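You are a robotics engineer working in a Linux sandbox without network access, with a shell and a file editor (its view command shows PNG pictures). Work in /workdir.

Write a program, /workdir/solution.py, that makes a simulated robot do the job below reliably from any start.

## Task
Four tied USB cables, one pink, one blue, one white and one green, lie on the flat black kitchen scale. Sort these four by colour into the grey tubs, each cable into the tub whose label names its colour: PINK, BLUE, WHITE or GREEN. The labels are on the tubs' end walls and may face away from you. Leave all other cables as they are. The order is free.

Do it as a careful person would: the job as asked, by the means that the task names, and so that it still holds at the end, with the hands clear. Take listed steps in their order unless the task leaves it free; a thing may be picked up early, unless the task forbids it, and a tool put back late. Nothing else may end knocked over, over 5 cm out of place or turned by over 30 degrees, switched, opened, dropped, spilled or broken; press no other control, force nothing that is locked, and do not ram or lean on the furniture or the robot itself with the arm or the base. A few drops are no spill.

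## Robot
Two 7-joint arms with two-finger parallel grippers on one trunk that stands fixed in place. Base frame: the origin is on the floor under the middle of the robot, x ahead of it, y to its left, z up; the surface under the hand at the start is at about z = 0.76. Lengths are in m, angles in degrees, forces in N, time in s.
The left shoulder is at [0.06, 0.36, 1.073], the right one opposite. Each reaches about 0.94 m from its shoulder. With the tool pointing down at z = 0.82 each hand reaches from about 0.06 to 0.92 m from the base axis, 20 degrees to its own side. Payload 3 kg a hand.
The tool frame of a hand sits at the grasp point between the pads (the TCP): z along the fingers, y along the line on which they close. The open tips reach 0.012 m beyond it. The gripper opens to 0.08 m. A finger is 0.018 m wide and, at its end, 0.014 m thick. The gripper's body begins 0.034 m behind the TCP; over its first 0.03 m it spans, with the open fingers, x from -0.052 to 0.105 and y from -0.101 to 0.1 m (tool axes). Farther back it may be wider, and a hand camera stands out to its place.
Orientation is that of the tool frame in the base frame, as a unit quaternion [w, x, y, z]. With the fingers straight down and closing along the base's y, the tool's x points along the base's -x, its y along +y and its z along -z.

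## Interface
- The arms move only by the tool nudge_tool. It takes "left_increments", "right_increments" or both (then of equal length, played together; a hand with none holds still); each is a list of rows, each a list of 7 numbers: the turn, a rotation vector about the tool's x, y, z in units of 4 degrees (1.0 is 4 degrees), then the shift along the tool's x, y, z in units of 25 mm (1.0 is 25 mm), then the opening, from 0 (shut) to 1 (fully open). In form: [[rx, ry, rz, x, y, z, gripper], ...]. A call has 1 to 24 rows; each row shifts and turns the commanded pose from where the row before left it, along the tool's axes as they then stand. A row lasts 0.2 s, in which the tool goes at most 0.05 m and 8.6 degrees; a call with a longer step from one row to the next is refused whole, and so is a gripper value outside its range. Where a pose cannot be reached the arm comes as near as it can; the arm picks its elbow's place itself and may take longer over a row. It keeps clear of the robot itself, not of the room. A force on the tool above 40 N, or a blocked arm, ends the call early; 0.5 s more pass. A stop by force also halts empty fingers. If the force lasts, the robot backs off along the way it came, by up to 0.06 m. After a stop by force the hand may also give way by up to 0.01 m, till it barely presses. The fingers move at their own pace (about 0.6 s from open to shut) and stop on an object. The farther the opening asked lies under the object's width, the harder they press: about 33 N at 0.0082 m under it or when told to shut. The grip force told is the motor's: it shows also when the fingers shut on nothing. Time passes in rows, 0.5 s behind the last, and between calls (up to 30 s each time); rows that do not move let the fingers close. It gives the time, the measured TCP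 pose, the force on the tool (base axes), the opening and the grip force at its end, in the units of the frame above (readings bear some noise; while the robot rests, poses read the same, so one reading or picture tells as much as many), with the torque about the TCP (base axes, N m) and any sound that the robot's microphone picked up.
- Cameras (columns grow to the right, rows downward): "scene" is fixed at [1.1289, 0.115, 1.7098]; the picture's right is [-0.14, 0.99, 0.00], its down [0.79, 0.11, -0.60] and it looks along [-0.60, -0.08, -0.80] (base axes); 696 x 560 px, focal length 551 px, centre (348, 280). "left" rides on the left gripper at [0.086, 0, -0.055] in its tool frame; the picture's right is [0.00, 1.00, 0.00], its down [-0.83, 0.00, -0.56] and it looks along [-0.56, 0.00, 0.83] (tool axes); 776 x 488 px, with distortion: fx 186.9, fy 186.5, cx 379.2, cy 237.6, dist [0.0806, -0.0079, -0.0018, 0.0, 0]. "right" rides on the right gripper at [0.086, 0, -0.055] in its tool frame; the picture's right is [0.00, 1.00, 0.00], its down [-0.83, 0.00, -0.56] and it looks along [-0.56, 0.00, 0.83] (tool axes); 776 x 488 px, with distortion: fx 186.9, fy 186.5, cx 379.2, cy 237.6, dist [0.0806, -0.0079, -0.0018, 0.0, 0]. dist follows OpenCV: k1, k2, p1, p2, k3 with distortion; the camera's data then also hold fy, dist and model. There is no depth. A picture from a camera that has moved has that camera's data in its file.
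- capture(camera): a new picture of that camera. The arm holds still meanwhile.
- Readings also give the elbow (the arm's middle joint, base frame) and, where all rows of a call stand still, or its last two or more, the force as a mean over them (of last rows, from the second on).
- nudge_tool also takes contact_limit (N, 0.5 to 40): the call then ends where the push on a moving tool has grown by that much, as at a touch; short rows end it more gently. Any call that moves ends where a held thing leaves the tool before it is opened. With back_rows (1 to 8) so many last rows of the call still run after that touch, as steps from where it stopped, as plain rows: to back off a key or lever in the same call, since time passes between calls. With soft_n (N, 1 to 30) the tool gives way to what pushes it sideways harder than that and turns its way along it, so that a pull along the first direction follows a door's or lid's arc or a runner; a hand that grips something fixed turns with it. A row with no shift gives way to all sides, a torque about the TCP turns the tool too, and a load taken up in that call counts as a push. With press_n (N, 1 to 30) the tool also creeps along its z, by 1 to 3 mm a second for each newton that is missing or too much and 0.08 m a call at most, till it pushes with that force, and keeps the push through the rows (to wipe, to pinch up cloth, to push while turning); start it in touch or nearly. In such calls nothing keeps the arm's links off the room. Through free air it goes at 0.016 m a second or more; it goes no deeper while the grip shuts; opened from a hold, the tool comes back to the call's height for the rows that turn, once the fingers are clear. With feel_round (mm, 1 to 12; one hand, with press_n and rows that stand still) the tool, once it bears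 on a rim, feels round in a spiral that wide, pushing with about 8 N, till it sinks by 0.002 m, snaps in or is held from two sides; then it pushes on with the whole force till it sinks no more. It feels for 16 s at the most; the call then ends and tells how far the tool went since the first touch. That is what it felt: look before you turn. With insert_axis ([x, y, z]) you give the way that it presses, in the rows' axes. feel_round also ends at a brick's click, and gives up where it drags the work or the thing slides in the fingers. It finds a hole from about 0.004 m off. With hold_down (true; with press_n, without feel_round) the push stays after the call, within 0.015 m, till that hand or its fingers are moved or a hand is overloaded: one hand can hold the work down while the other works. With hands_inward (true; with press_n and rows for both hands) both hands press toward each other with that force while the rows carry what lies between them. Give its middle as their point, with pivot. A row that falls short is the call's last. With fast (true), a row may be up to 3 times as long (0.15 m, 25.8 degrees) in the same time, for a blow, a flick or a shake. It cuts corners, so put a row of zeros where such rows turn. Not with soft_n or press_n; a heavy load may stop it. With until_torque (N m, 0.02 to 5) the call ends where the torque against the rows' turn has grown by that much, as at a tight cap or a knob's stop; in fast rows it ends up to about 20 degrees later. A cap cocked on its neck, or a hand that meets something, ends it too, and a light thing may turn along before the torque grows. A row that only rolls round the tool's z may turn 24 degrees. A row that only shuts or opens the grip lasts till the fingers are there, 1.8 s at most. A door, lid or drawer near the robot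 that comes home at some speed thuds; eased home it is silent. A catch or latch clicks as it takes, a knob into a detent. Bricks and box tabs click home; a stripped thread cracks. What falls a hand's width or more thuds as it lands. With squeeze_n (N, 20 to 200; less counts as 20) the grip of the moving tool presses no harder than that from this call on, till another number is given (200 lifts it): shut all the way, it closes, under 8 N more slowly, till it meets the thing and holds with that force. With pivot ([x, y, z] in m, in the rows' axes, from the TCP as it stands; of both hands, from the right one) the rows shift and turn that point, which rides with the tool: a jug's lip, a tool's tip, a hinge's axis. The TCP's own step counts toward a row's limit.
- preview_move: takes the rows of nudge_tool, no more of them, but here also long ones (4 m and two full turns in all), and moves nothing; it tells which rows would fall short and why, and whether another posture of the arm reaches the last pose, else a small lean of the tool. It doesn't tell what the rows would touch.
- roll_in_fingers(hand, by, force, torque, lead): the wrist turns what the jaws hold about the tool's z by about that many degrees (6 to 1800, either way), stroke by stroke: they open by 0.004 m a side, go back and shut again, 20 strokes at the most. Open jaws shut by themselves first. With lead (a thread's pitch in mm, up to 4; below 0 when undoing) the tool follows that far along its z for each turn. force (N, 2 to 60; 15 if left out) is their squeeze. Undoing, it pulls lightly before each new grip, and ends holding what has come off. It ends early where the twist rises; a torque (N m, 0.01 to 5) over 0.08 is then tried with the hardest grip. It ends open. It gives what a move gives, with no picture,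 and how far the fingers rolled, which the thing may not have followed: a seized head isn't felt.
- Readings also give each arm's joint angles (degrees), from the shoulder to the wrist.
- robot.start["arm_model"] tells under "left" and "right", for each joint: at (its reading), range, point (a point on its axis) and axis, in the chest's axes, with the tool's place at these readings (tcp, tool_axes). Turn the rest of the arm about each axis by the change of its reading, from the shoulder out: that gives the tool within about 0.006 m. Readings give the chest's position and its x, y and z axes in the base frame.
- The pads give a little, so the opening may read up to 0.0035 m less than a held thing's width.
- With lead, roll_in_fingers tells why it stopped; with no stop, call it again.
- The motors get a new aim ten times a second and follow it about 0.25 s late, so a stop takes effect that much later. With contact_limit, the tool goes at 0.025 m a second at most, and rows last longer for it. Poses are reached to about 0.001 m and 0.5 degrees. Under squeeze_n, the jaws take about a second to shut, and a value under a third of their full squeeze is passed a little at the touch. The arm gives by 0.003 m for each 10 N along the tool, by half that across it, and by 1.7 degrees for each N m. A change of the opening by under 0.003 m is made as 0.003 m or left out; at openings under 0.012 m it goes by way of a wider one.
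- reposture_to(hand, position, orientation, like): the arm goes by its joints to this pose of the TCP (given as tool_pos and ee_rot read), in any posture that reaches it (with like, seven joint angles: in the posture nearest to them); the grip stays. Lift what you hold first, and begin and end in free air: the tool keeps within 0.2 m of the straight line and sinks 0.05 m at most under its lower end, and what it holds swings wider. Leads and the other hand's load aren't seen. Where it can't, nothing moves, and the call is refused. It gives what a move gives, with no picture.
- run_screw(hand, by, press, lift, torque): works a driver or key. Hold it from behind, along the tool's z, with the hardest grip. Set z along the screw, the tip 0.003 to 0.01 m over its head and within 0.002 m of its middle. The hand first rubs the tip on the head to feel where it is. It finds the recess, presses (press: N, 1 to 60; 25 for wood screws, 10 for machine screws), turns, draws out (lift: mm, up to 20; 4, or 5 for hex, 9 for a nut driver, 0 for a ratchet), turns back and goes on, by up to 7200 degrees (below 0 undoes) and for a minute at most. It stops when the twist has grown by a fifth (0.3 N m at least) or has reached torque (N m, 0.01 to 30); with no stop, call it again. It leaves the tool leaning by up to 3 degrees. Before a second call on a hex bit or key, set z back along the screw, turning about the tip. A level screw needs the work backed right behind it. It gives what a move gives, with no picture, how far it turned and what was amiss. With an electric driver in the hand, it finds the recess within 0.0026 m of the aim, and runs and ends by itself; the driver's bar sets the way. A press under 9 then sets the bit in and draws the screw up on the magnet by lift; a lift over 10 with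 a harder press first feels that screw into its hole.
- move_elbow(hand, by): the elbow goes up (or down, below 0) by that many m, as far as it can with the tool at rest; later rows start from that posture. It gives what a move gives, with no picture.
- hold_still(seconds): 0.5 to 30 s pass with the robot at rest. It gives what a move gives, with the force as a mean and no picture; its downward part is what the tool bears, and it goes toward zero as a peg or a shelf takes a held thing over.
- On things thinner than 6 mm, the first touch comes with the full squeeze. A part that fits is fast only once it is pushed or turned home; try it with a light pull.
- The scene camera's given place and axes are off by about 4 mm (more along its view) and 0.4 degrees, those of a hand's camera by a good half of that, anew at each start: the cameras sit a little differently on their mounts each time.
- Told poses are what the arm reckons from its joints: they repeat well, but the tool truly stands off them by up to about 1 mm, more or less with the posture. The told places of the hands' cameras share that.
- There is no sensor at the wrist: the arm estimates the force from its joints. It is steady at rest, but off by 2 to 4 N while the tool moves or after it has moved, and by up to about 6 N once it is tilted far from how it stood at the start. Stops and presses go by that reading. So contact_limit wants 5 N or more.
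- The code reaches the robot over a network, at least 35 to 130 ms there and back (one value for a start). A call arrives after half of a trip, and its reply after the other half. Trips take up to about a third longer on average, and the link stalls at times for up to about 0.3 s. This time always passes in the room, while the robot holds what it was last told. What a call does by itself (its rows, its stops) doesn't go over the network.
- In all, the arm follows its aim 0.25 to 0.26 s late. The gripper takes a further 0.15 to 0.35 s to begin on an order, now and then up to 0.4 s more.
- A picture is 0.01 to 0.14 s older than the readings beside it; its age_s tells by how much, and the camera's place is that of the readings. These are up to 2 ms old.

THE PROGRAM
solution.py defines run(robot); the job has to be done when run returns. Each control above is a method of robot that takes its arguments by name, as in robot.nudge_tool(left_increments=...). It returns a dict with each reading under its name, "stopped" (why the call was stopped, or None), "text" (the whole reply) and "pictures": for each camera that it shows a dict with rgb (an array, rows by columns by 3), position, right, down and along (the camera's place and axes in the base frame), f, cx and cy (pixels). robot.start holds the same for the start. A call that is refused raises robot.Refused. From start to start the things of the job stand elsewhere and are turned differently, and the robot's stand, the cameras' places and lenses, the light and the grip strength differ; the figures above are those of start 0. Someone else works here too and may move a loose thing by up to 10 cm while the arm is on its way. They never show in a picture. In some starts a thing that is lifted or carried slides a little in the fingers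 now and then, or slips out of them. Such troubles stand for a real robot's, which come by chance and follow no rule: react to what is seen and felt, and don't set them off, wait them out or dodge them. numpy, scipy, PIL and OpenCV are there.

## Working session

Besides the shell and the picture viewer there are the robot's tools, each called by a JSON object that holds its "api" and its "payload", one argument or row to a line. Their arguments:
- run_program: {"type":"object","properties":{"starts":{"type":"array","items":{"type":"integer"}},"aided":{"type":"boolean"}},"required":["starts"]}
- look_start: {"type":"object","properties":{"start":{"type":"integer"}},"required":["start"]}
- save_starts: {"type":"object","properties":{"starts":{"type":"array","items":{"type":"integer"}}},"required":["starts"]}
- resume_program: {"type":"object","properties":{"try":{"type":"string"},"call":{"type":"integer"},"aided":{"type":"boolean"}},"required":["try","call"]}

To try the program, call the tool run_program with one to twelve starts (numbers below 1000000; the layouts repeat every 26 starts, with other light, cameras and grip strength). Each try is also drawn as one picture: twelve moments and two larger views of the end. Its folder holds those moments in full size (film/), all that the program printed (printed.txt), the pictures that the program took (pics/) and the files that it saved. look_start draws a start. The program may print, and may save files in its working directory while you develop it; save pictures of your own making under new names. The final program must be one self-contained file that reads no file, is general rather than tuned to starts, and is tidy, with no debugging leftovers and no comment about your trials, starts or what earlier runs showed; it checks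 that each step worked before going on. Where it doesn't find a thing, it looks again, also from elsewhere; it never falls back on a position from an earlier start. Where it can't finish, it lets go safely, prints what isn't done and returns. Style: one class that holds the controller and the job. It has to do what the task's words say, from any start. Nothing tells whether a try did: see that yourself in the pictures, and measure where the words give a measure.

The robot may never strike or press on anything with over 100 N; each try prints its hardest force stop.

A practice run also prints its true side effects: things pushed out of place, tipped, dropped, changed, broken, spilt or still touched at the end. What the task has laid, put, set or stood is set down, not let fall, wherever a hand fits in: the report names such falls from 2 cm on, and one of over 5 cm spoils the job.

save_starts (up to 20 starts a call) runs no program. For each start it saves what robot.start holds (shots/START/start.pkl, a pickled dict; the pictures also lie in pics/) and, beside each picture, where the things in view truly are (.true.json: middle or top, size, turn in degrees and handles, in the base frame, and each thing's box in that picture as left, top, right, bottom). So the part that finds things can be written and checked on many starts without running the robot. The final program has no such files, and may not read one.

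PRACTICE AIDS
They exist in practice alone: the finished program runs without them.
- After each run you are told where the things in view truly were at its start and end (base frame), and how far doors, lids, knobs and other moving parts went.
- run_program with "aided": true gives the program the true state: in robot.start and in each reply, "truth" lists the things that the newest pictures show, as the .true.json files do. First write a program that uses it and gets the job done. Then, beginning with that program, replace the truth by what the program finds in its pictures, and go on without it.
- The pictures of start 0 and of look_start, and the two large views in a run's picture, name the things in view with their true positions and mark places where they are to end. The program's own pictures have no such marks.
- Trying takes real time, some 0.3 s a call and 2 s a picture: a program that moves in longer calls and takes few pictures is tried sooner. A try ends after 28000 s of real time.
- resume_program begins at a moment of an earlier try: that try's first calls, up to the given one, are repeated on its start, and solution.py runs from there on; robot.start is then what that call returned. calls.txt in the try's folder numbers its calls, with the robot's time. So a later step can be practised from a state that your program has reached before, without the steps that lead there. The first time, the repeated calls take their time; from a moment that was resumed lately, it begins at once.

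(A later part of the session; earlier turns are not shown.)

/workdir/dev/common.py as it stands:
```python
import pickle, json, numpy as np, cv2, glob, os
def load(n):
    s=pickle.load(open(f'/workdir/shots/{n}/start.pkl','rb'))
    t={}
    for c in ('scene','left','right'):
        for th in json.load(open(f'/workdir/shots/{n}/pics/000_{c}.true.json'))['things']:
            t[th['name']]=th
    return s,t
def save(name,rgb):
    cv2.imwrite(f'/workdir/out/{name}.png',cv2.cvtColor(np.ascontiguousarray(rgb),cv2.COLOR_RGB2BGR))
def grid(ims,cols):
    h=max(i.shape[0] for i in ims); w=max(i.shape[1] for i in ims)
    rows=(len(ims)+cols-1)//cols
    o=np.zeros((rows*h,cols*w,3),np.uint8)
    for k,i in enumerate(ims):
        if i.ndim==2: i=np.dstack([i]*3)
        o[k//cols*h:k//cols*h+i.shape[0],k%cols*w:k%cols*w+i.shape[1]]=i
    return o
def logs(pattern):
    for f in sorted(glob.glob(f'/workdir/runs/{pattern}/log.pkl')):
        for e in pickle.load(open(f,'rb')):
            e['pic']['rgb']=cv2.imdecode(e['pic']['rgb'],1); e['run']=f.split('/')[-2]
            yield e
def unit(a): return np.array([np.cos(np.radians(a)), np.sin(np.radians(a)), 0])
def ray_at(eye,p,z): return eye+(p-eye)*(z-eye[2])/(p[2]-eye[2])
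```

View /workdir/out/z.png

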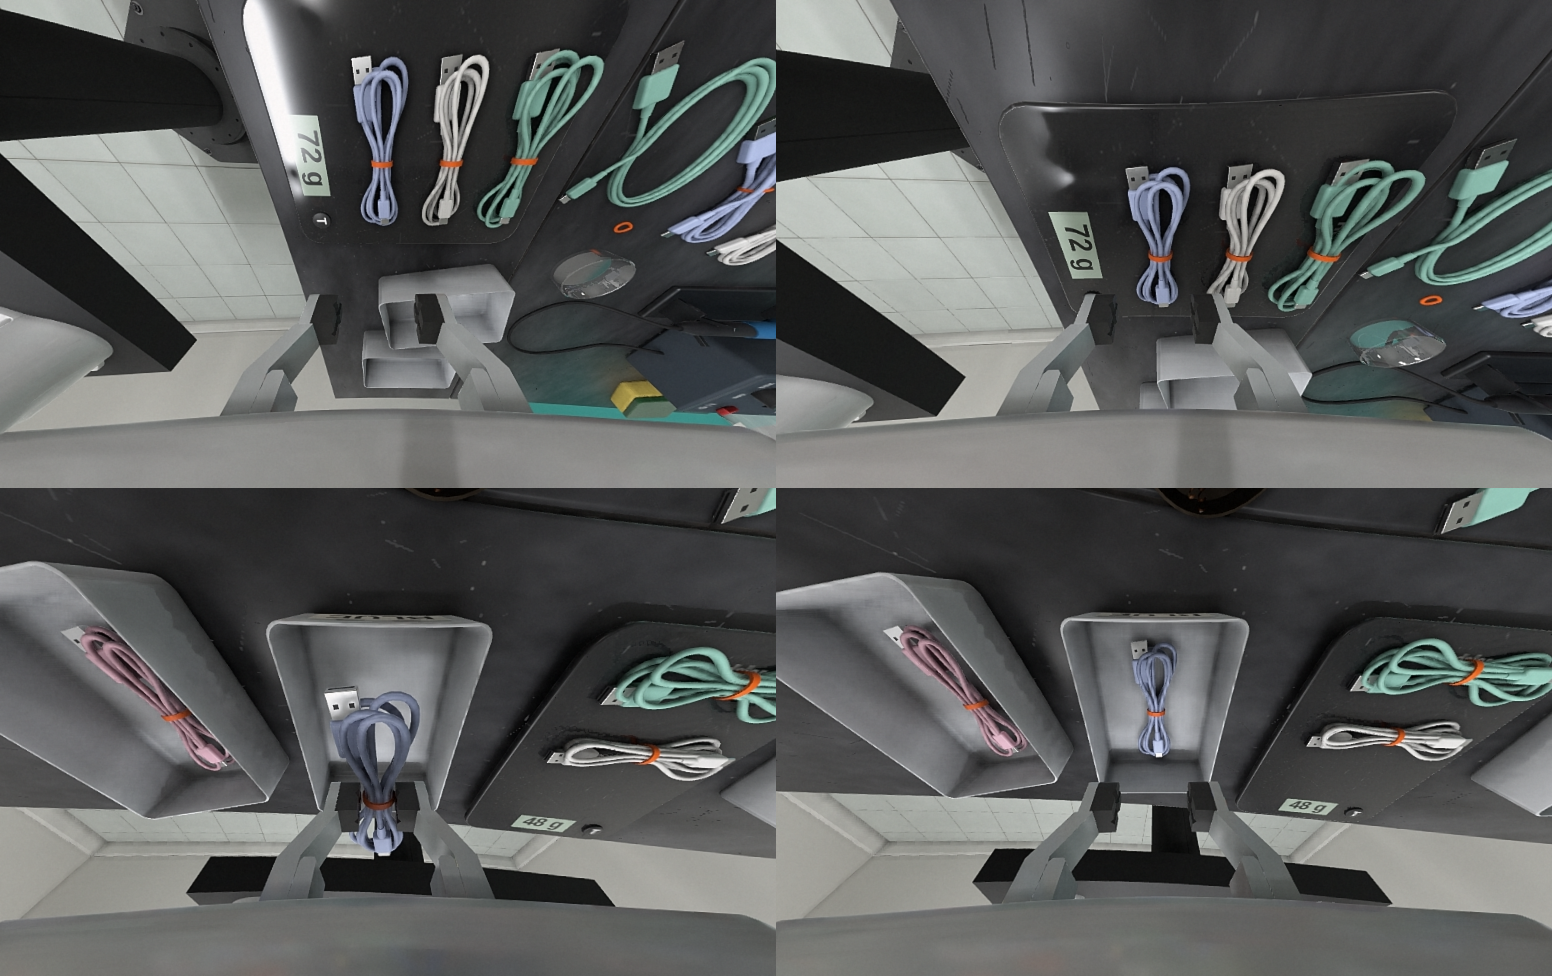

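```bash
cd /workdir/dev; cat > main.py <<'E'
"""Sorts the four tied cables on the kitchen scale into the tubs labelled with their colours."""
import itertools
from types import SimpleNamespace as Thing

import cv2
import numpy as np
from scipy.spatial.transform import Rotation

COLOURS = ('pink', 'blue', 'white', 'green')
HANDS = ('left', 'right')
SIDE = {'left': 1, 'right': -1}
UP = np.array([0.0, 0.0, 1.0])

# The bench and the things on it, in metres. A cable's place is the middle of its tie.
BENCH = 0.76
WORK_MIDDLE, WORK_HALF = (0.66, 0.0), (0.25, 0.62)
SCALE_TOP = BENCH + 0.018
TUB_LENGTH, TUB_WIDTH, TUB_HEIGHT, TEXT_WIDTH = 0.149, 0.104, 0.045, 0.057
TUB_FLOOR, RIM = BENCH + 0.004, BENCH + TUB_HEIGHT
CABLE_LENGTH, CABLE_WIDTH, WAIST, TIE_HEIGHT = 0.118, 0.038, 0.019, 0.012
TINTS = {'pink': (0.2, 0.06), 'blue': (-0.04, 0.15), 'white': (0.01, -0.025), 'green': (-0.23, -0.08)}

# The robot. A hand's yaw is the bearing from its camera to its fingers.
SHOULDER, UPRIGHT_REACH, WRIST_LENGTH = np.array([0.06, 0.36, 0.0]), 0.79, 0.2
WRIST_MIDDLE, WRIST_SWING = -67.5, 127.5
CAMERA_BACK, CAMERA_UP = 0.086, 0.055
FULL_OPENING, FINGERTIP = 0.08, 0.012
PAD_FACE, PAD_BACK, PAD_HEEL, PAD_TOE = 0.009, 0.0091, -0.0054, 0.0093
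ROW_SHIFT, ROW_TURN = 0.04, 7.5

# Poses and openings for the job.
PARK = np.array([0.5, 0.42, 1.05])
OVERVIEW, HOVER, CLEAR = BENCH + 0.26, BENCH + 0.13, RIM + 0.03
WIDE, NARROW = 0.04, 0.03

# Bold sans-serif capitals: advance, then the middle lines of the strokes, on a cap height of 69.
LETTERS = {
    'B': (72, [14, 63, 14, 5, 44, 5, 57, 10, 60, 20, 56, 31, 42, 36, 14, 36],
          [14, 63, 43, 63, 54, 59, 56, 50, 52, 40, 42, 36]),
    'E': (67, [56, 63, 14, 63, 14, 6, 58, 6], [14, 35, 53, 35]),
    'G': (78, [65, 53, 55, 62, 40, 64, 22, 58, 12, 44, 12, 28, 19, 12, 39, 5, 54, 8, 64, 14, 64, 31, 46, 31]),
    'H': (72, [14, 0, 14, 69], [58, 0, 58, 69], [14, 35, 58, 35]),
    'I': (28, [14, 0, 14, 69]),
    'K': (72, [14, 0, 14, 69], [61, 69, 16, 24], [35, 38, 63, 0]),
    'L': (61, [14, 69, 14, 6, 53, 6]),
    'N': (72, [13, 0, 13, 69], [15, 66, 57, 3], [59, 0, 59, 69]),
    'P': (67, [14, 0, 14, 63, 42, 63, 52, 59, 56, 47, 52, 35, 41, 30, 14, 30]),
    'R': (72, [14, 0, 14, 63, 44, 63, 55, 59, 59, 48, 55, 36, 43, 32, 14, 32], [42, 30, 62, 0]),
    'T': (61, [6, 63, 55, 63], [30, 63, 30, 0]),
    'U': (72, [13, 69, 13, 26, 19, 10, 36, 5, 52, 10, 59, 26, 59, 69]),
    'W': (94, [8, 69, 26, 0, 47, 69, 68, 0, 87, 69]),
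}


# Geometry

def heading(degrees):
    angle = np.radians(degrees)
    return np.array([np.cos(angle), np.sin(angle), 0.0])


def bearing(vector):
    return np.degrees(np.arctan2(vector[1], vector[0]))


def wrap(degrees, period=360):
    return (degrees + period / 2) % period - period / 2


def apart(a, b):
    return float(np.hypot(a[0] - b[0], a[1] - b[1]))


def at_height(point, z):
    return np.array([point[0], point[1], z])


def agree(a, b, distance, degrees):
    return apart(a.place, b.place) < distance and abs(wrap(a.yaw - b.yaw, 180)) < degrees


def relative(thing, points):
    """Where points lie along and across a thing."""
    offsets = points - thing.place
    return offsets @ heading(thing.yaw), offsets @ heading(thing.yaw + 90)


def inside(tub, points, margin=0.0):
    along, across = relative(tub, points)
    return (np.abs(along) < TUB_LENGTH / 2 + margin) & (np.abs(across) < TUB_WIDTH / 2 + margin)


def triangulate(a, b):
    """Where the lines of sight to two sightings come nearest, and the gap between them there."""
    first, second = a.place - a.eye, b.place - b.eye
    s, t = np.linalg.lstsq(np.column_stack([first, -second]), b.eye - a.eye, rcond=None)[0]
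    p, q = a.eye + s * first, b.eye + t * second
    return (p + q) / 2, np.linalg.norm(p - q)


def tool_pose(reading, hand):
    w, x, y, z = reading[hand + '_ee_rot']
    return np.array(reading[hand + '_tool_pos'], float), Rotation.from_quat([x, y, z, w])


def lean(hand, place):
    """The outward tilt, as a rotation vector, without which the arm would not reach place."""
    out = at_height(place - SHOULDER * [1, SIDE[hand], 1], 0)
    distance = np.linalg.norm(out)
    return np.cross(out / distance, UP) * np.arcsin(np.clip((distance - UPRIGHT_REACH) / WRIST_LENGTH, 0, 0.6))


def fingers_down(hand, place, yaw):
    return Rotation.from_rotvec(lean(hand, place)) * Rotation.from_euler('yz', [180, yaw], degrees=True)


# Pictures

def prepare(picture, reading, camera, holding=False, error=(0, 0, 0)):
    """A picture, white-balanced on the bench, with what tells where the hand blocks the view."""
    view = dict(picture, camera=camera, holding=holding, rgb=np.float32(picture['rgb']))
    if camera in HANDS:
        view['tcp'], rotation = tool_pose(reading, camera)
        view['axes'], view['opening'] = rotation.as_matrix(), reading[camera + '_opening']
        view['position'] = picture['position'] + view['axes'] @ error
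    rgb, seen = sample(view, plane(at_height(WORK_MIDDLE, BENCH), WORK_HALF, 0.005))
    grey = log_grey(rgb[seen])
    cast = np.exp(np.median(np.log(rgb[seen] + 12) - grey[:, None], 0))
    view['bench'], view['glare'] = np.percentile(grey, 35), 260 / cast - 12
    view['rgb'] = np.float32((view['rgb'] + 12) / cast - 12).clip(0)
    return view


def project(view, points):
    """Pixel columns and rows of points, and whether the camera can see them."""
    rays = points - view['position']
    depth = rays @ view['along']
    x, y = (rays @ view[axis] / np.maximum(depth, 1e-3) for axis in ('right', 'down'))
    k1, k2, p1, p2, k3 = view.get('dist', np.zeros(5))
    r2 = np.minimum(x * x + y * y, 6.0)
    gain = 1 + r2 * (k1 + r2 * (k2 + r2 * k3))
    u = view['f'] * (x * gain + 2 * p1 * x * y + p2 * (r2 + 2 * x * x)) + view['cx'] - 0.5
    v = view.get('fy', view['f']) * (y * gain + p1 * (r2 + 2 * y * y) + 2 * p2 * x * y) + view['cy'] - 0.5
    height, width = view['rgb'].shape[:2]
    seen = (depth > 0.01) & (u > 1) & (u < width - 2) & (v > 1) & (v < height - 2)
    if view['camera'] in HANDS:
        seen &= ~behind_hand(view, rays)
    return np.float32(u), np.float32(v), seen


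def behind_hand(view, rays):
    """Which rays of a hand camera end on the gripper or on the cable that it holds."""
    eye = (view['position'] - view['tcp']) @ view['axes']
    dx, dy, dz = np.moveaxis(rays @ view['axes'], -1, 0)
    reach = (0.011 - eye[0]) / np.minimum(dx, -1e-6)
    side, depth = np.abs(eye[1] + reach * dy) - view['opening'] / 2, eye[2] + reach * dz
    inner, outer = -0.003 - 0.1 * view['opening'], np.interp(depth, (-0.02, -0.003), (0.029, 0.017))
    hidden = (reach < 1) & ((depth < 0.013) & (side > inner) & (side < outer) | (depth < -0.028))
    if view['holding']:
        reach = (0.004 - eye[2]) / np.maximum(dz, 1e-6)
        hidden |= (reach < 1) & (np.abs(eye[0] + reach * dx) < 0.064) & (np.abs(eye[1] + reach * dy) < 0.023)
    return hidden


def sample(view, points):
    u, v, seen = project(view, points)
    return cv2.remap(view['rgb'], u, v, cv2.INTER_LINEAR), seen


def plane(centre, half, step):
    """A level grid of points: rows along x, columns along y."""
    nx, ny = (int(round(h / step)) for h in half)
    x, y = np.mgrid[-nx:nx + 1, -ny:ny + 1] * step
    return np.dstack([x, y, np.zeros_like(x)]) + centre


def blur(image, sigma, sigma_down=0):
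    return cv2.GaussianBlur(image, (0, 0), sigma, sigmaY=sigma_down)


def log_grey(rgb):
    return np.log(rgb.mean(-1) + 12)


def erode(mask, radius):
    return cv2.erode(np.uint8(mask), np.ones((2 * radius + 1,) * 2, np.uint8)) > 0


def shifted(image, rows, cols):
    """The image's values so many rows and columns farther on."""
    shift = np.float32([[1, 0, -cols], [0, 1, -rows]])
    return cv2.warpAffine(image, shift, image.shape[::-1], borderMode=cv2.BORDER_REPLICATE)


def peaks(score, radius, floor, count):
    """Row and column of the highest local maxima."""
    highest = cv2.dilate(score, np.ones((2 * radius + 1,) * 2, np.uint8))
    rows, cols = np.nonzero((score >= highest) & (score > floor))
    best = np.argsort(-score[rows, cols])[:count]
    return list(zip(rows[best], cols[best]))


def mount_error(view):
    """How far a hand camera sits off its told place (tool axes), from where the pads' edges show, or None."""
    t = np.linspace(0.1, 0.9, 9)[:, None]
    grey, black = [], []
    for side in (-1, 1):
        heel = np.array([PAD_FACE, side * (view['opening'] / 2 + PAD_BACK), PAD_HEEL])
        length = np.array([0, 0, PAD_TOE - PAD_HEEL])
        for edge, to_grey in ((heel + t * length, [0, side * 0.0008, 0]),
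                              (heel - t * [2 * PAD_FACE, 0, 0], [0, side * 0.0006, -0.0006]),
                              (heel + length + t[::2] * [0, side * 0.005, 0], [0, 0, -0.001])):
            grey.append(edge + to_grey)
            black.append(edge - to_grey)
    error, score = np.zeros(3), 0
    for step, n in ((0.001, 10), (0.00025, 5)):
        errors = error + step * (np.indices((2 * n + 1,) * 3).reshape(3, -1).T - n)
        light, dark = (log_grey(sample(view, (np.vstack(edges) - errors[:, None]) @ view['axes'].T + view['tcp'])[0])
                       for edges in (grey, black))
        scores = np.tanh((light - dark) / 0.7).mean(1)
        error, score = errors[np.argmax(scores)], scores.max()
    return error if score > 0.6 else None


# Tubs and their labels

def match_tubs(view, centre, half, step, yaws, count):
    """The best matches of a tub's outline whose middles lie within half of centre.

    A far wall shows as a drop from the rim to the dark bench, a near wall as an
    edge at the rim and a drop at its foot; inside the rim all is bright.
    """
    margin = int(0.1 / step)
    grid = plane(at_height(centre, RIM), np.add(half, margin * step), step)
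    (rim, seen), (foot, foot_seen) = sample(view, grid), sample(view, grid - TUB_HEIGHT * UP)
    seen, foot_seen = erode(seen, 3), erode(foot_seen, 3)
    rim, foot = blur(log_grey(rim), 0.7), blur(log_grey(foot), 1.2)
    dark = np.clip((view['bench'] + 0.35 - rim) / 0.25, 0, 1) * seen
    (rim_x, rim_y), (foot_x, foot_y) = np.gradient(blur(rim, 1.0)), np.gradient(foot)
    eye_x, eye_y = np.float32(np.moveaxis(view['position'][:2] - grid[..., :2], -1, 0))
    rows, cols = seen.shape[0] - 2 * margin, seen.shape[1] - 2 * margin
    scores = []
    for yaw in yaws:
        walls, shown = [], 0
        for turn in (0, 90, 180, 270):
            normal, along = heading(yaw + turn), heading(yaw + turn + 90)
            nx, ny = float(normal[0]), float(normal[1])
            beside = np.maximum(shifted(rim, 2.5 * nx, 2.5 * ny), shifted(rim, -2.5 * nx, -2.5 * ny))
            ridge = np.clip((rim - beside) / 0.08, 0, 1)
            drop = np.clip(-(nx * rim_x + ny * rim_y) / 0.12, -1, 1)
            foot_drop = np.clip(-(nx * foot_x + ny * foot_y) / 0.08, -1, 1) * foot_seen
            near = 0.5 * (np.maximum(np.abs(drop), ridge) + foot_drop)
            evidence = np.where(nx * eye_x + ny * eye_y > 0, near, np.maximum(drop, ridge - 0.3))
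            evidence = (evidence - 0.6 * shifted(dark, -0.022 / step * nx, -0.022 / step * ny)) * seen
            out, span = (TUB_WIDTH, TUB_LENGTH) if turn % 180 else (TUB_LENGTH, TUB_WIDTH)
            total, weight = np.float32(1.2), np.float32(2)
            for t in np.linspace(0.011 - span / 2, span / 2 - 0.011, 20):
                i, j = np.rint((normal * out / 2 + along * t)[:2] / step).astype(int) + margin
                total = total + evidence[i:i + rows, j:j + cols]
                weight = weight + seen[i:i + rows, j:j + cols]
            walls.append(total / weight)
            shown = shown + np.minimum((weight - 2) / 8, 1)
        scores.append(0.75 * np.mean(walls, 0) + 0.25 * np.min(walls, 0) - 0.25 * np.maximum(3 - shown, 0))
    best, turn = np.max(scores, 0), np.argmax(scores, 0)
    return [Thing(place=grid[i + margin, j + margin], yaw=yaws[turn[i, j]], score=float(best[i, j]))
            for i, j in peaks(best, int(0.04 / step), -np.inf, count)]


def find_tubs(view, centre, half, count, floor):
    """Up to count tubs around centre whose outlines score above floor; yaw is the long axis."""
    tubs = []
    for rough in match_tubs(view, centre, half, 0.003, np.arange(0, 180, 5.0), count):
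        if rough.score > floor - 0.15:
            tub, = match_tubs(view, rough.place, (0.0075, 0.0075), 0.0015, rough.yaw + np.arange(-4, 4.1), 1)
            tub.score, tub.eye = (rough.score + tub.score) / 2, view['position']
            tubs.append(tub)
    return [tub for tub in tubs if tub.score > floor]


def word_ink(word):
    """The word in ink on a blank strip, cut to its letters."""
    ink, left = np.zeros((70, 400), np.uint8), 10
    for letter in word.upper():
        advance, *strokes = LETTERS[letter]
        lines = [np.int32(np.reshape(stroke, (-1, 2)) * [1, -1] + [left, 69]) for stroke in strokes]
        cv2.polylines(ink, lines, False, 1, 12)
        left += advance
    used = np.flatnonzero(ink.any(0))
    return np.float32(ink[:, used[0]:used[-1] + 1])


def read_wall(view, tub, end):
    """How well each colour's name fits the end wall that faces tub.yaw + end; None if it is out of view."""
    normal, along, step = heading(tub.yaw + end), heading(tub.yaw + end + 90), 0.001
    middle = at_height(tub.place, BENCH + TUB_HEIGHT / 2) + normal * TUB_LENGTH / 2
    down, across = np.mgrid[-21:22, -42:43] * step
    points = middle + across[..., None] * along - down[..., None] * UP
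    u, v, seen = project(view, points)
    if (view['position'] - middle) @ normal < 0.012 or not seen[12:-12, 12:-12].all():
        return None
    pixel = [1 / np.hypot(np.gradient(u, axis=axis), np.gradient(v, axis=axis))[21, 42] for axis in (1, 0)]
    softness = np.hypot(0.5, np.multiply(0.55, pixel))

    def strokes(image):
        return image - blur(image, 4.0, 0.01)

    written = strokes(blur(log_grey(sample(view, points)[0]), 0.6))
    fits = dict.fromkeys(COLOURS, 0.0)
    for colour in COLOURS:
        word = word_ink(colour)
        for extra, stretch, slant in itertools.product((-2, 0, 2), (0.85, 1, 1.2), (-0.15, 0, 0.15)):
            scale = (TEXT_WIDTH / step + extra) / word.shape[1]
            size = (69, int(70 * scale * stretch) + 5)
            warp = np.float32([[scale, slant * scale, 0], [0, scale * stretch, 0]])
            warp[:, 2] = (np.array(size) - 1) / 2 - warp[:, :2] @ (np.array(word.shape[::-1]) / 2)
            model = strokes(blur(-cv2.warpAffine(blur(word, 0.5 / scale), warp, size), *softness))
            fits[colour] = max(fits[colour], cv2.matchTemplate(written, model, cv2.TM_CCOEFF_NORMED).max())
    return fits


# Cables

def find_cables(view, centre, half):
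    """Tied cables around centre, each placed as if its tie lay at the height of centre."""
    step, reach = 0.001, 62
    grid = plane(centre, np.add(half, reach * step), step)
    rgb, seen = sample(view, grid)
    red, green, blue = np.moveaxis(np.log(blur(rgb, 0.8) + 12), -1, 0)
    orange = np.minimum(red - blue, 1.6 * (red - green) + 0.1) * seen
    spots = blur(orange, 2.0) - blur(orange, 7.0)
    cables = []
    for i, j in peaks(spots[reach:-reach, reach:-reach], 14, 0.14, 40):
        window = np.s_[i:i + 2 * reach + 1, j:j + 2 * reach + 1]
        tie = measure_tie(grid[window], orange[window])
        cable = tie and measure_cable(view, tie, grid[window], rgb[window], seen[window])
        if cable:
            cables.append(cable)
    return cables


def measure_tie(grid, orange):
    """The orange band in the middle of a top view, with the direction across it, or None."""
    middle = grid.shape[0] // 2
    peak = orange[middle - 2:middle + 3, middle - 2:middle + 3].max()
    band = (orange > 0.55 * peak) & (np.linalg.norm(grid - grid[middle, middle], axis=-1) < 0.02)
    parts = cv2.connectedComponents(np.uint8(band))[1]
    band = parts == max(parts[middle - 1:middle + 2, middle - 1:middle + 2].max(), 1)
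    if peak < 0.3 or band.sum() < 12:
        return None
    weights = orange[band] - 0.55 * peak
    spreads, axes = np.linalg.eigh(np.cov(grid[band][:, :2].T, aweights=weights))
    thickness, length = np.sqrt(12 * np.maximum(spreads, 0))
    if thickness > 0.0085 or length < 0.009:
        return None
    return Thing(place=np.average(grid[band], 0, weights), yaw=bearing(axes[:, 0]))


def measure_cable(view, tie, grid, rgb, seen):
    """The bundle that spreads to both sides of a tie, with its direction and colour, or None."""
    logs, grey = np.log(rgb + 12), log_grey(rgb)
    texture = np.minimum(np.abs(blur(grey, 0.7) - blur(grey, 2.5)) / 0.12, 1)
    best, yaw, cord = 0.7, None, None
    for turn in np.arange(-30, 31, 2.0):
        along, across = np.abs(relative(Thing(place=tie.place, yaw=tie.yaw + turn), grid))
        waist = seen & (along > 0.006) & (along < 0.022) & (across < 0.007)
        beside = seen & (along < 0.014) & (across > 0.015) & (across < 0.024)
        lobes = seen & (along > 0.006) & (along < 0.056) & (across < np.minimum(0.006 + 0.28 * along, 0.017))
        if min(waist.sum(), beside.sum()) < 100:
            continue
        ground = np.median(logs[beside], 0)
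        contrast = logs[waist].mean(0) - ground
        alike = np.clip((logs[lobes] - ground) @ contrast / (contrast @ contrast + 0.1), 0, 1)
        score = alike.mean() + texture[lobes].mean()
        if score > best:
            best, yaw, cord = score, tie.yaw + turn, waist
    if cord is None:
        return None
    unclipped = cord & (rgb < view['glare']).all(-1)
    if unclipped.sum() > 20:
        cord = unclipped
    lit = logs[cord & (grey >= np.median(grey[cord]))]
    tint = np.median(lit - lit[:, 1:2], 0)[::2]
    miss, colour = min((np.linalg.norm(tint - TINTS[colour]), colour) for colour in COLOURS)
    if miss > 0.09 or lit.mean() < view['bench'] + 0.35:
        return None
    overhead = apart(view['position'], tie.place) < 0.5 * (view['position'][2] - tie.place[2]) < 0.1
    return Thing(place=tie.place, yaw=tie.yaw if overhead else yaw, colour=colour, eye=view['position'])


def cables_on_scale(sightings):
    """By colour, the cables that two views together place at the height of the scale's top."""
    raised = {colour: [] for colour in COLOURS}
    for a, b in itertools.combinations(sightings, 2):
        if a.colour == b.colour and apart(a.eye, b.eye) > 0.15 and apart(a.place, b.place) < 0.05:
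            place, gap = triangulate(a, b)
            if gap < 0.008 and abs(place[2] - TIE_HEIGHT - SCALE_TOP) < 0.009:
                raised[a.colour].append(Thing(place=(a.place + b.place) / 2, yaw=a.yaw, colour=a.colour))

    def spread(cables):
        return sum(apart(a.place, b.place) for a, b in itertools.combinations(cables, 2))

    together = min(itertools.product(*filter(None, raised.values())), key=spread)
    return {cable.colour: cable for cable in together}
E
cat > t12.py <<'E'
from common import *; from main import *; import time
np.set_printoptions(precision=3,suppress=True,linewidth=200)
D=pickle.load(open('D.pkl','rb'))
for n in range(26):
    s,t=load(n); S=[]; t0=time.time(); ms=[]
    for h in HANDS:
        e=mount_error(prepare(s['pictures'][h],s,h)); ms.append(None if e is None else np.round((e-D[n,h])*1e3,1))
        S+=find_cables(prepare(s['pictures'][h],s,h,False,e if e is not None else 0*UP),at_height(WORK_MIDDLE,SCALE_TOP+TIE_HEIGHT),(0.35,0.3))
    C=cables_on_scale(S)
    out=[]
    for c in COLOURS:
        x=t[c+' tied USB cable']
        k=sum(apart(f.place,x['centre'])<.02 for f in S)
        out.append(f"{c}:{k}"+(f" {apart(C[c].place,x['centre'])*1e3:.0f}mm {wrap(C[c].yaw-x['yaw'],180):.0f}" if c in C else ' MISSING'))
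    oth=[(f.colour,*np.round(f.place[:2]-t['kitchen scale']['centre'][:2],2).tolist()) for f in S if all(apart(f.place,t[c+' tied USB cable']['centre'])>.02 for c in COLOURS)]
    print(n,out,oth,[m is None for m in ms],round(time.time()-t0,1))
E
python3 t12.py
```

```text
0 ['pink:2 4mm -1', 'blue:3 2mm 0', 'white:3 2mm 2', 'green:2 2mm -7'] [] [False, False] 1.0
1 ['pink:2 7mm -7', 'blue:3 2mm 1', 'white:3 1mm 1', 'green:3 2mm -9'] [] [False, False] 0.8
2 ['pink:2 5mm -5', 'blue:3 1mm 0', 'white:4 4mm 2', 'green:3 7mm 0'] [('white', 0.36, 0.2)] [False, False] 0.9
3 ['pink:2 4mm 1', 'blue:2 3mm 0', 'white:2 2mm 3', 'green:3 2mm -7'] [] [False, False] 0.8
4 ['pink:2 4mm 0', 'blue:3 3mm 1', 'white:3 3mm 3', 'green:3 3mm -5'] [] [False, False] 1.1
5 ['pink:2 3mm -0', 'blue:3 3mm 1', 'white:3 2mm 2', 'green:2 1mm -9'] [] [False, False] 1.1
6 ['pink:2 2mm -3', 'blue:2 1mm -5', 'white:3 3mm 6', 'green:3 6mm 0'] [] [False, False] 0.8
7 ['pink:2 4mm -3', 'blue:3 1mm 1', 'white:4 3mm 4', 'green:3 5mm -3'] [] [False, False] 1.0
8 ['pink:2 4mm -4', 'blue:2 1mm 4', 'white:3 3mm 3', 'green:2 2mm -7'] [] [False, False] 0.9
9 ['pink:2 4mm -3', 'blue:3 1mm 3', 'white:3 1mm 2', 'green:3 4mm -5'] [] [False, False] 1.0
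10 ['pink:2 5mm -0', 'blue:2 2mm 0', 'white:4 1mm 1', 'green:3 1mm -7'] [] [False, False] 1.0
11 ['pink:2 4mm -5', 'blue:3 0mm 4', 'white:3 2mm 3', 'green:2 3mm -3'] [] [False, False] 1.0
12 ['pink:2 5mm -4', 'blue:2 1mm -1', 'white:4 2mm 1', 'green:2 4mm -1'] [('white', 0.35, 0.2)] [False, False] 1.1
13 ['pink:2 4mm -2', 'blue:2 2mm -0', 'white:2 5mm 3', 'green:3 2mm -7'] [] [False, False] 1.2
14 ['pink:2 4mm -3', 'blue:2 2mm 1', 'white:3 3mm 6', 'green:3 1mm -7'] [] [False, False] 1.4
15 ['pink:2 5mm 0', 'blue:2 3mm -1', 'white:2 2mm 2', 'green:2 2mm -6'] [] [False, False] 1.1
16 ['pink:2 3mm -0', 'blue:2 0mm 1', 'white:2 1mm 2', 'green:2 2mm 2'] [] [False, False] 0.9
17 ['pink:2 4mm -2', 'blue:2 2mm 1', 'white:3 2mm 2', 'green:2 1mm -5'] [] [False, False] 0.8
18 ['pink:2 7mm -5', 'blue:2 3mm 3', 'white:3 1mm 4', 'green:2 1mm -8'] [] [False, False] 0.8
19 ['pink:2 2mm -2', 'blue:2 1mm 1', 'white:4 3mm 3', 'green:2 2mm -9'] [] [False, False] 0.8
20 ['pink:2 3mm -3', 'blue:2 2mm -3', 'white:4 3mm 2', 'green:2 2mm -1'] [] [False, False] 0.8
21 ['pink:1 MISSING', 'blue:2 1mm 2', 'white:3 2mm 3', 'green:2 2mm -7'] [] [False, False] 1.0
22 ['pink:2 3mm 1', 'blue:2 1mm -0', 'white:3 2mm 2', 'green:2 2mm 6'] [] [False, False] 1.1
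23 ['pink:2 3mm -1', 'blue:2 2mm 1', 'white:2 1mm 2', 'green:2 0mm -7'] [] [False, False] 0.9
24 ['pink:2 4mm -3', 'blue:3 1mm 2', 'white:3 3mm 4', 'green:2 2mm -8'] [] [False, False] 1.0
25 ['pink:2 4mm -1', 'blue:3 3mm 2', 'white:3 1mm 4', 'green:3 1mm -7'] [('pink', 0.42, -0.05)] [False, False] 1.1
```

```bash
cd /workdir/dev; cat > t13.py <<'E'
from common import *; from main import *
D=pickle.load(open('D.pkl','rb')); ims=[]
for n in (2,7,21):
    s,t=load(n)
    for h in HANDS:
        V=prepare(s['pictures'][h],s,h,False,D[n,h]); c=at_height(t['kitchen scale']['centre'],.79)
        S=find_cables(V,c,(.15,.1))
        im=np.uint8(sample(V,plane(c,(.13,.1),.0005))[0].clip(0,255)).copy()
        for f in S:
            p=(int((f.place[1]-c[1])/.0005+200),int((f.place[0]-c[0])/.0005+260)); cv2.circle(im,p,3,(255,255,0),-1); cv2.putText(im,f.colour,(p[0]+8,p[1]),0,.5,(255,255,0))
            print(n,h,f.colour,f.place.round(4),round(f.yaw))
        ims.append(im)
save('z',grid(ims,3))
E
python3 t13.py
```

```text
2 left green [0.7026 0.0009 0.79  ] -90
2 left pink [ 0.5517 -0.002   0.79  ] -95
2 left blue [5.969e-01 4.000e-04 7.900e-01] -89
2 left white [6.5e-01 6.0e-04 7.9e-01] -88
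2 left blue [ 6.002e-01 -5.000e-04  7.900e-01] -90
2 left white [ 0.6571 -0.001   0.79  ] -89
2 right green [ 0.7053 -0.0027  0.79  ] -90
2 right blue [ 0.6004 -0.001   0.79  ] -91
2 right green [ 7.135e-01 -1.000e-04  7.900e-01] -94
2 right pink [0.5474 0.0008 0.79  ] -91
2 right white [ 0.6551 -0.0012  0.79  ] -87
2 right white [ 6.564e-01 -7.000e-04  7.900e-01] -90
7 left green [ 0.7583 -0.0016  0.79  ] -93
7 left pink [ 0.5986 -0.0032  0.79  ] -93
7 left blue [ 0.6497 -0.0017  0.79  ] -89
7 left white [ 0.7067 -0.0026  0.79  ] -91
7 left white [ 0.7032 -0.0013  0.79  ] -86
7 right white [ 7.098e-01 -1.000e-04  7.900e-01] -92
7 right green [ 0.755  -0.0025  0.79  ] -89
7 right green [ 7.641e-01 -3.000e-04  7.900e-01] -93
7 right blue [ 0.6497 -0.0012  0.79  ] -91
7 right blue [ 0.651  -0.0009  0.79  ] -88
7 right pink [0.5974 0.0008 0.79  ] -91
7 right white [ 0.7038 -0.0015  0.79  ] -90
21 left green [0.6602 0.0512 0.79  ] -97
21 left pink [0.4989 0.0492 0.79  ] -94
21 left blue [0.5505 0.0508 0.79  ] -88
21 left white [0.606  0.0508 0.79  ] -89
21 left white [0.6048 0.0511 0.79  ] -87
21 right green [0.6587 0.0474 0.79  ] -95
21 right blue [0.5504 0.0469 0.79  ] -88
21 right white [0.6057 0.0472 0.79  ] -86
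```

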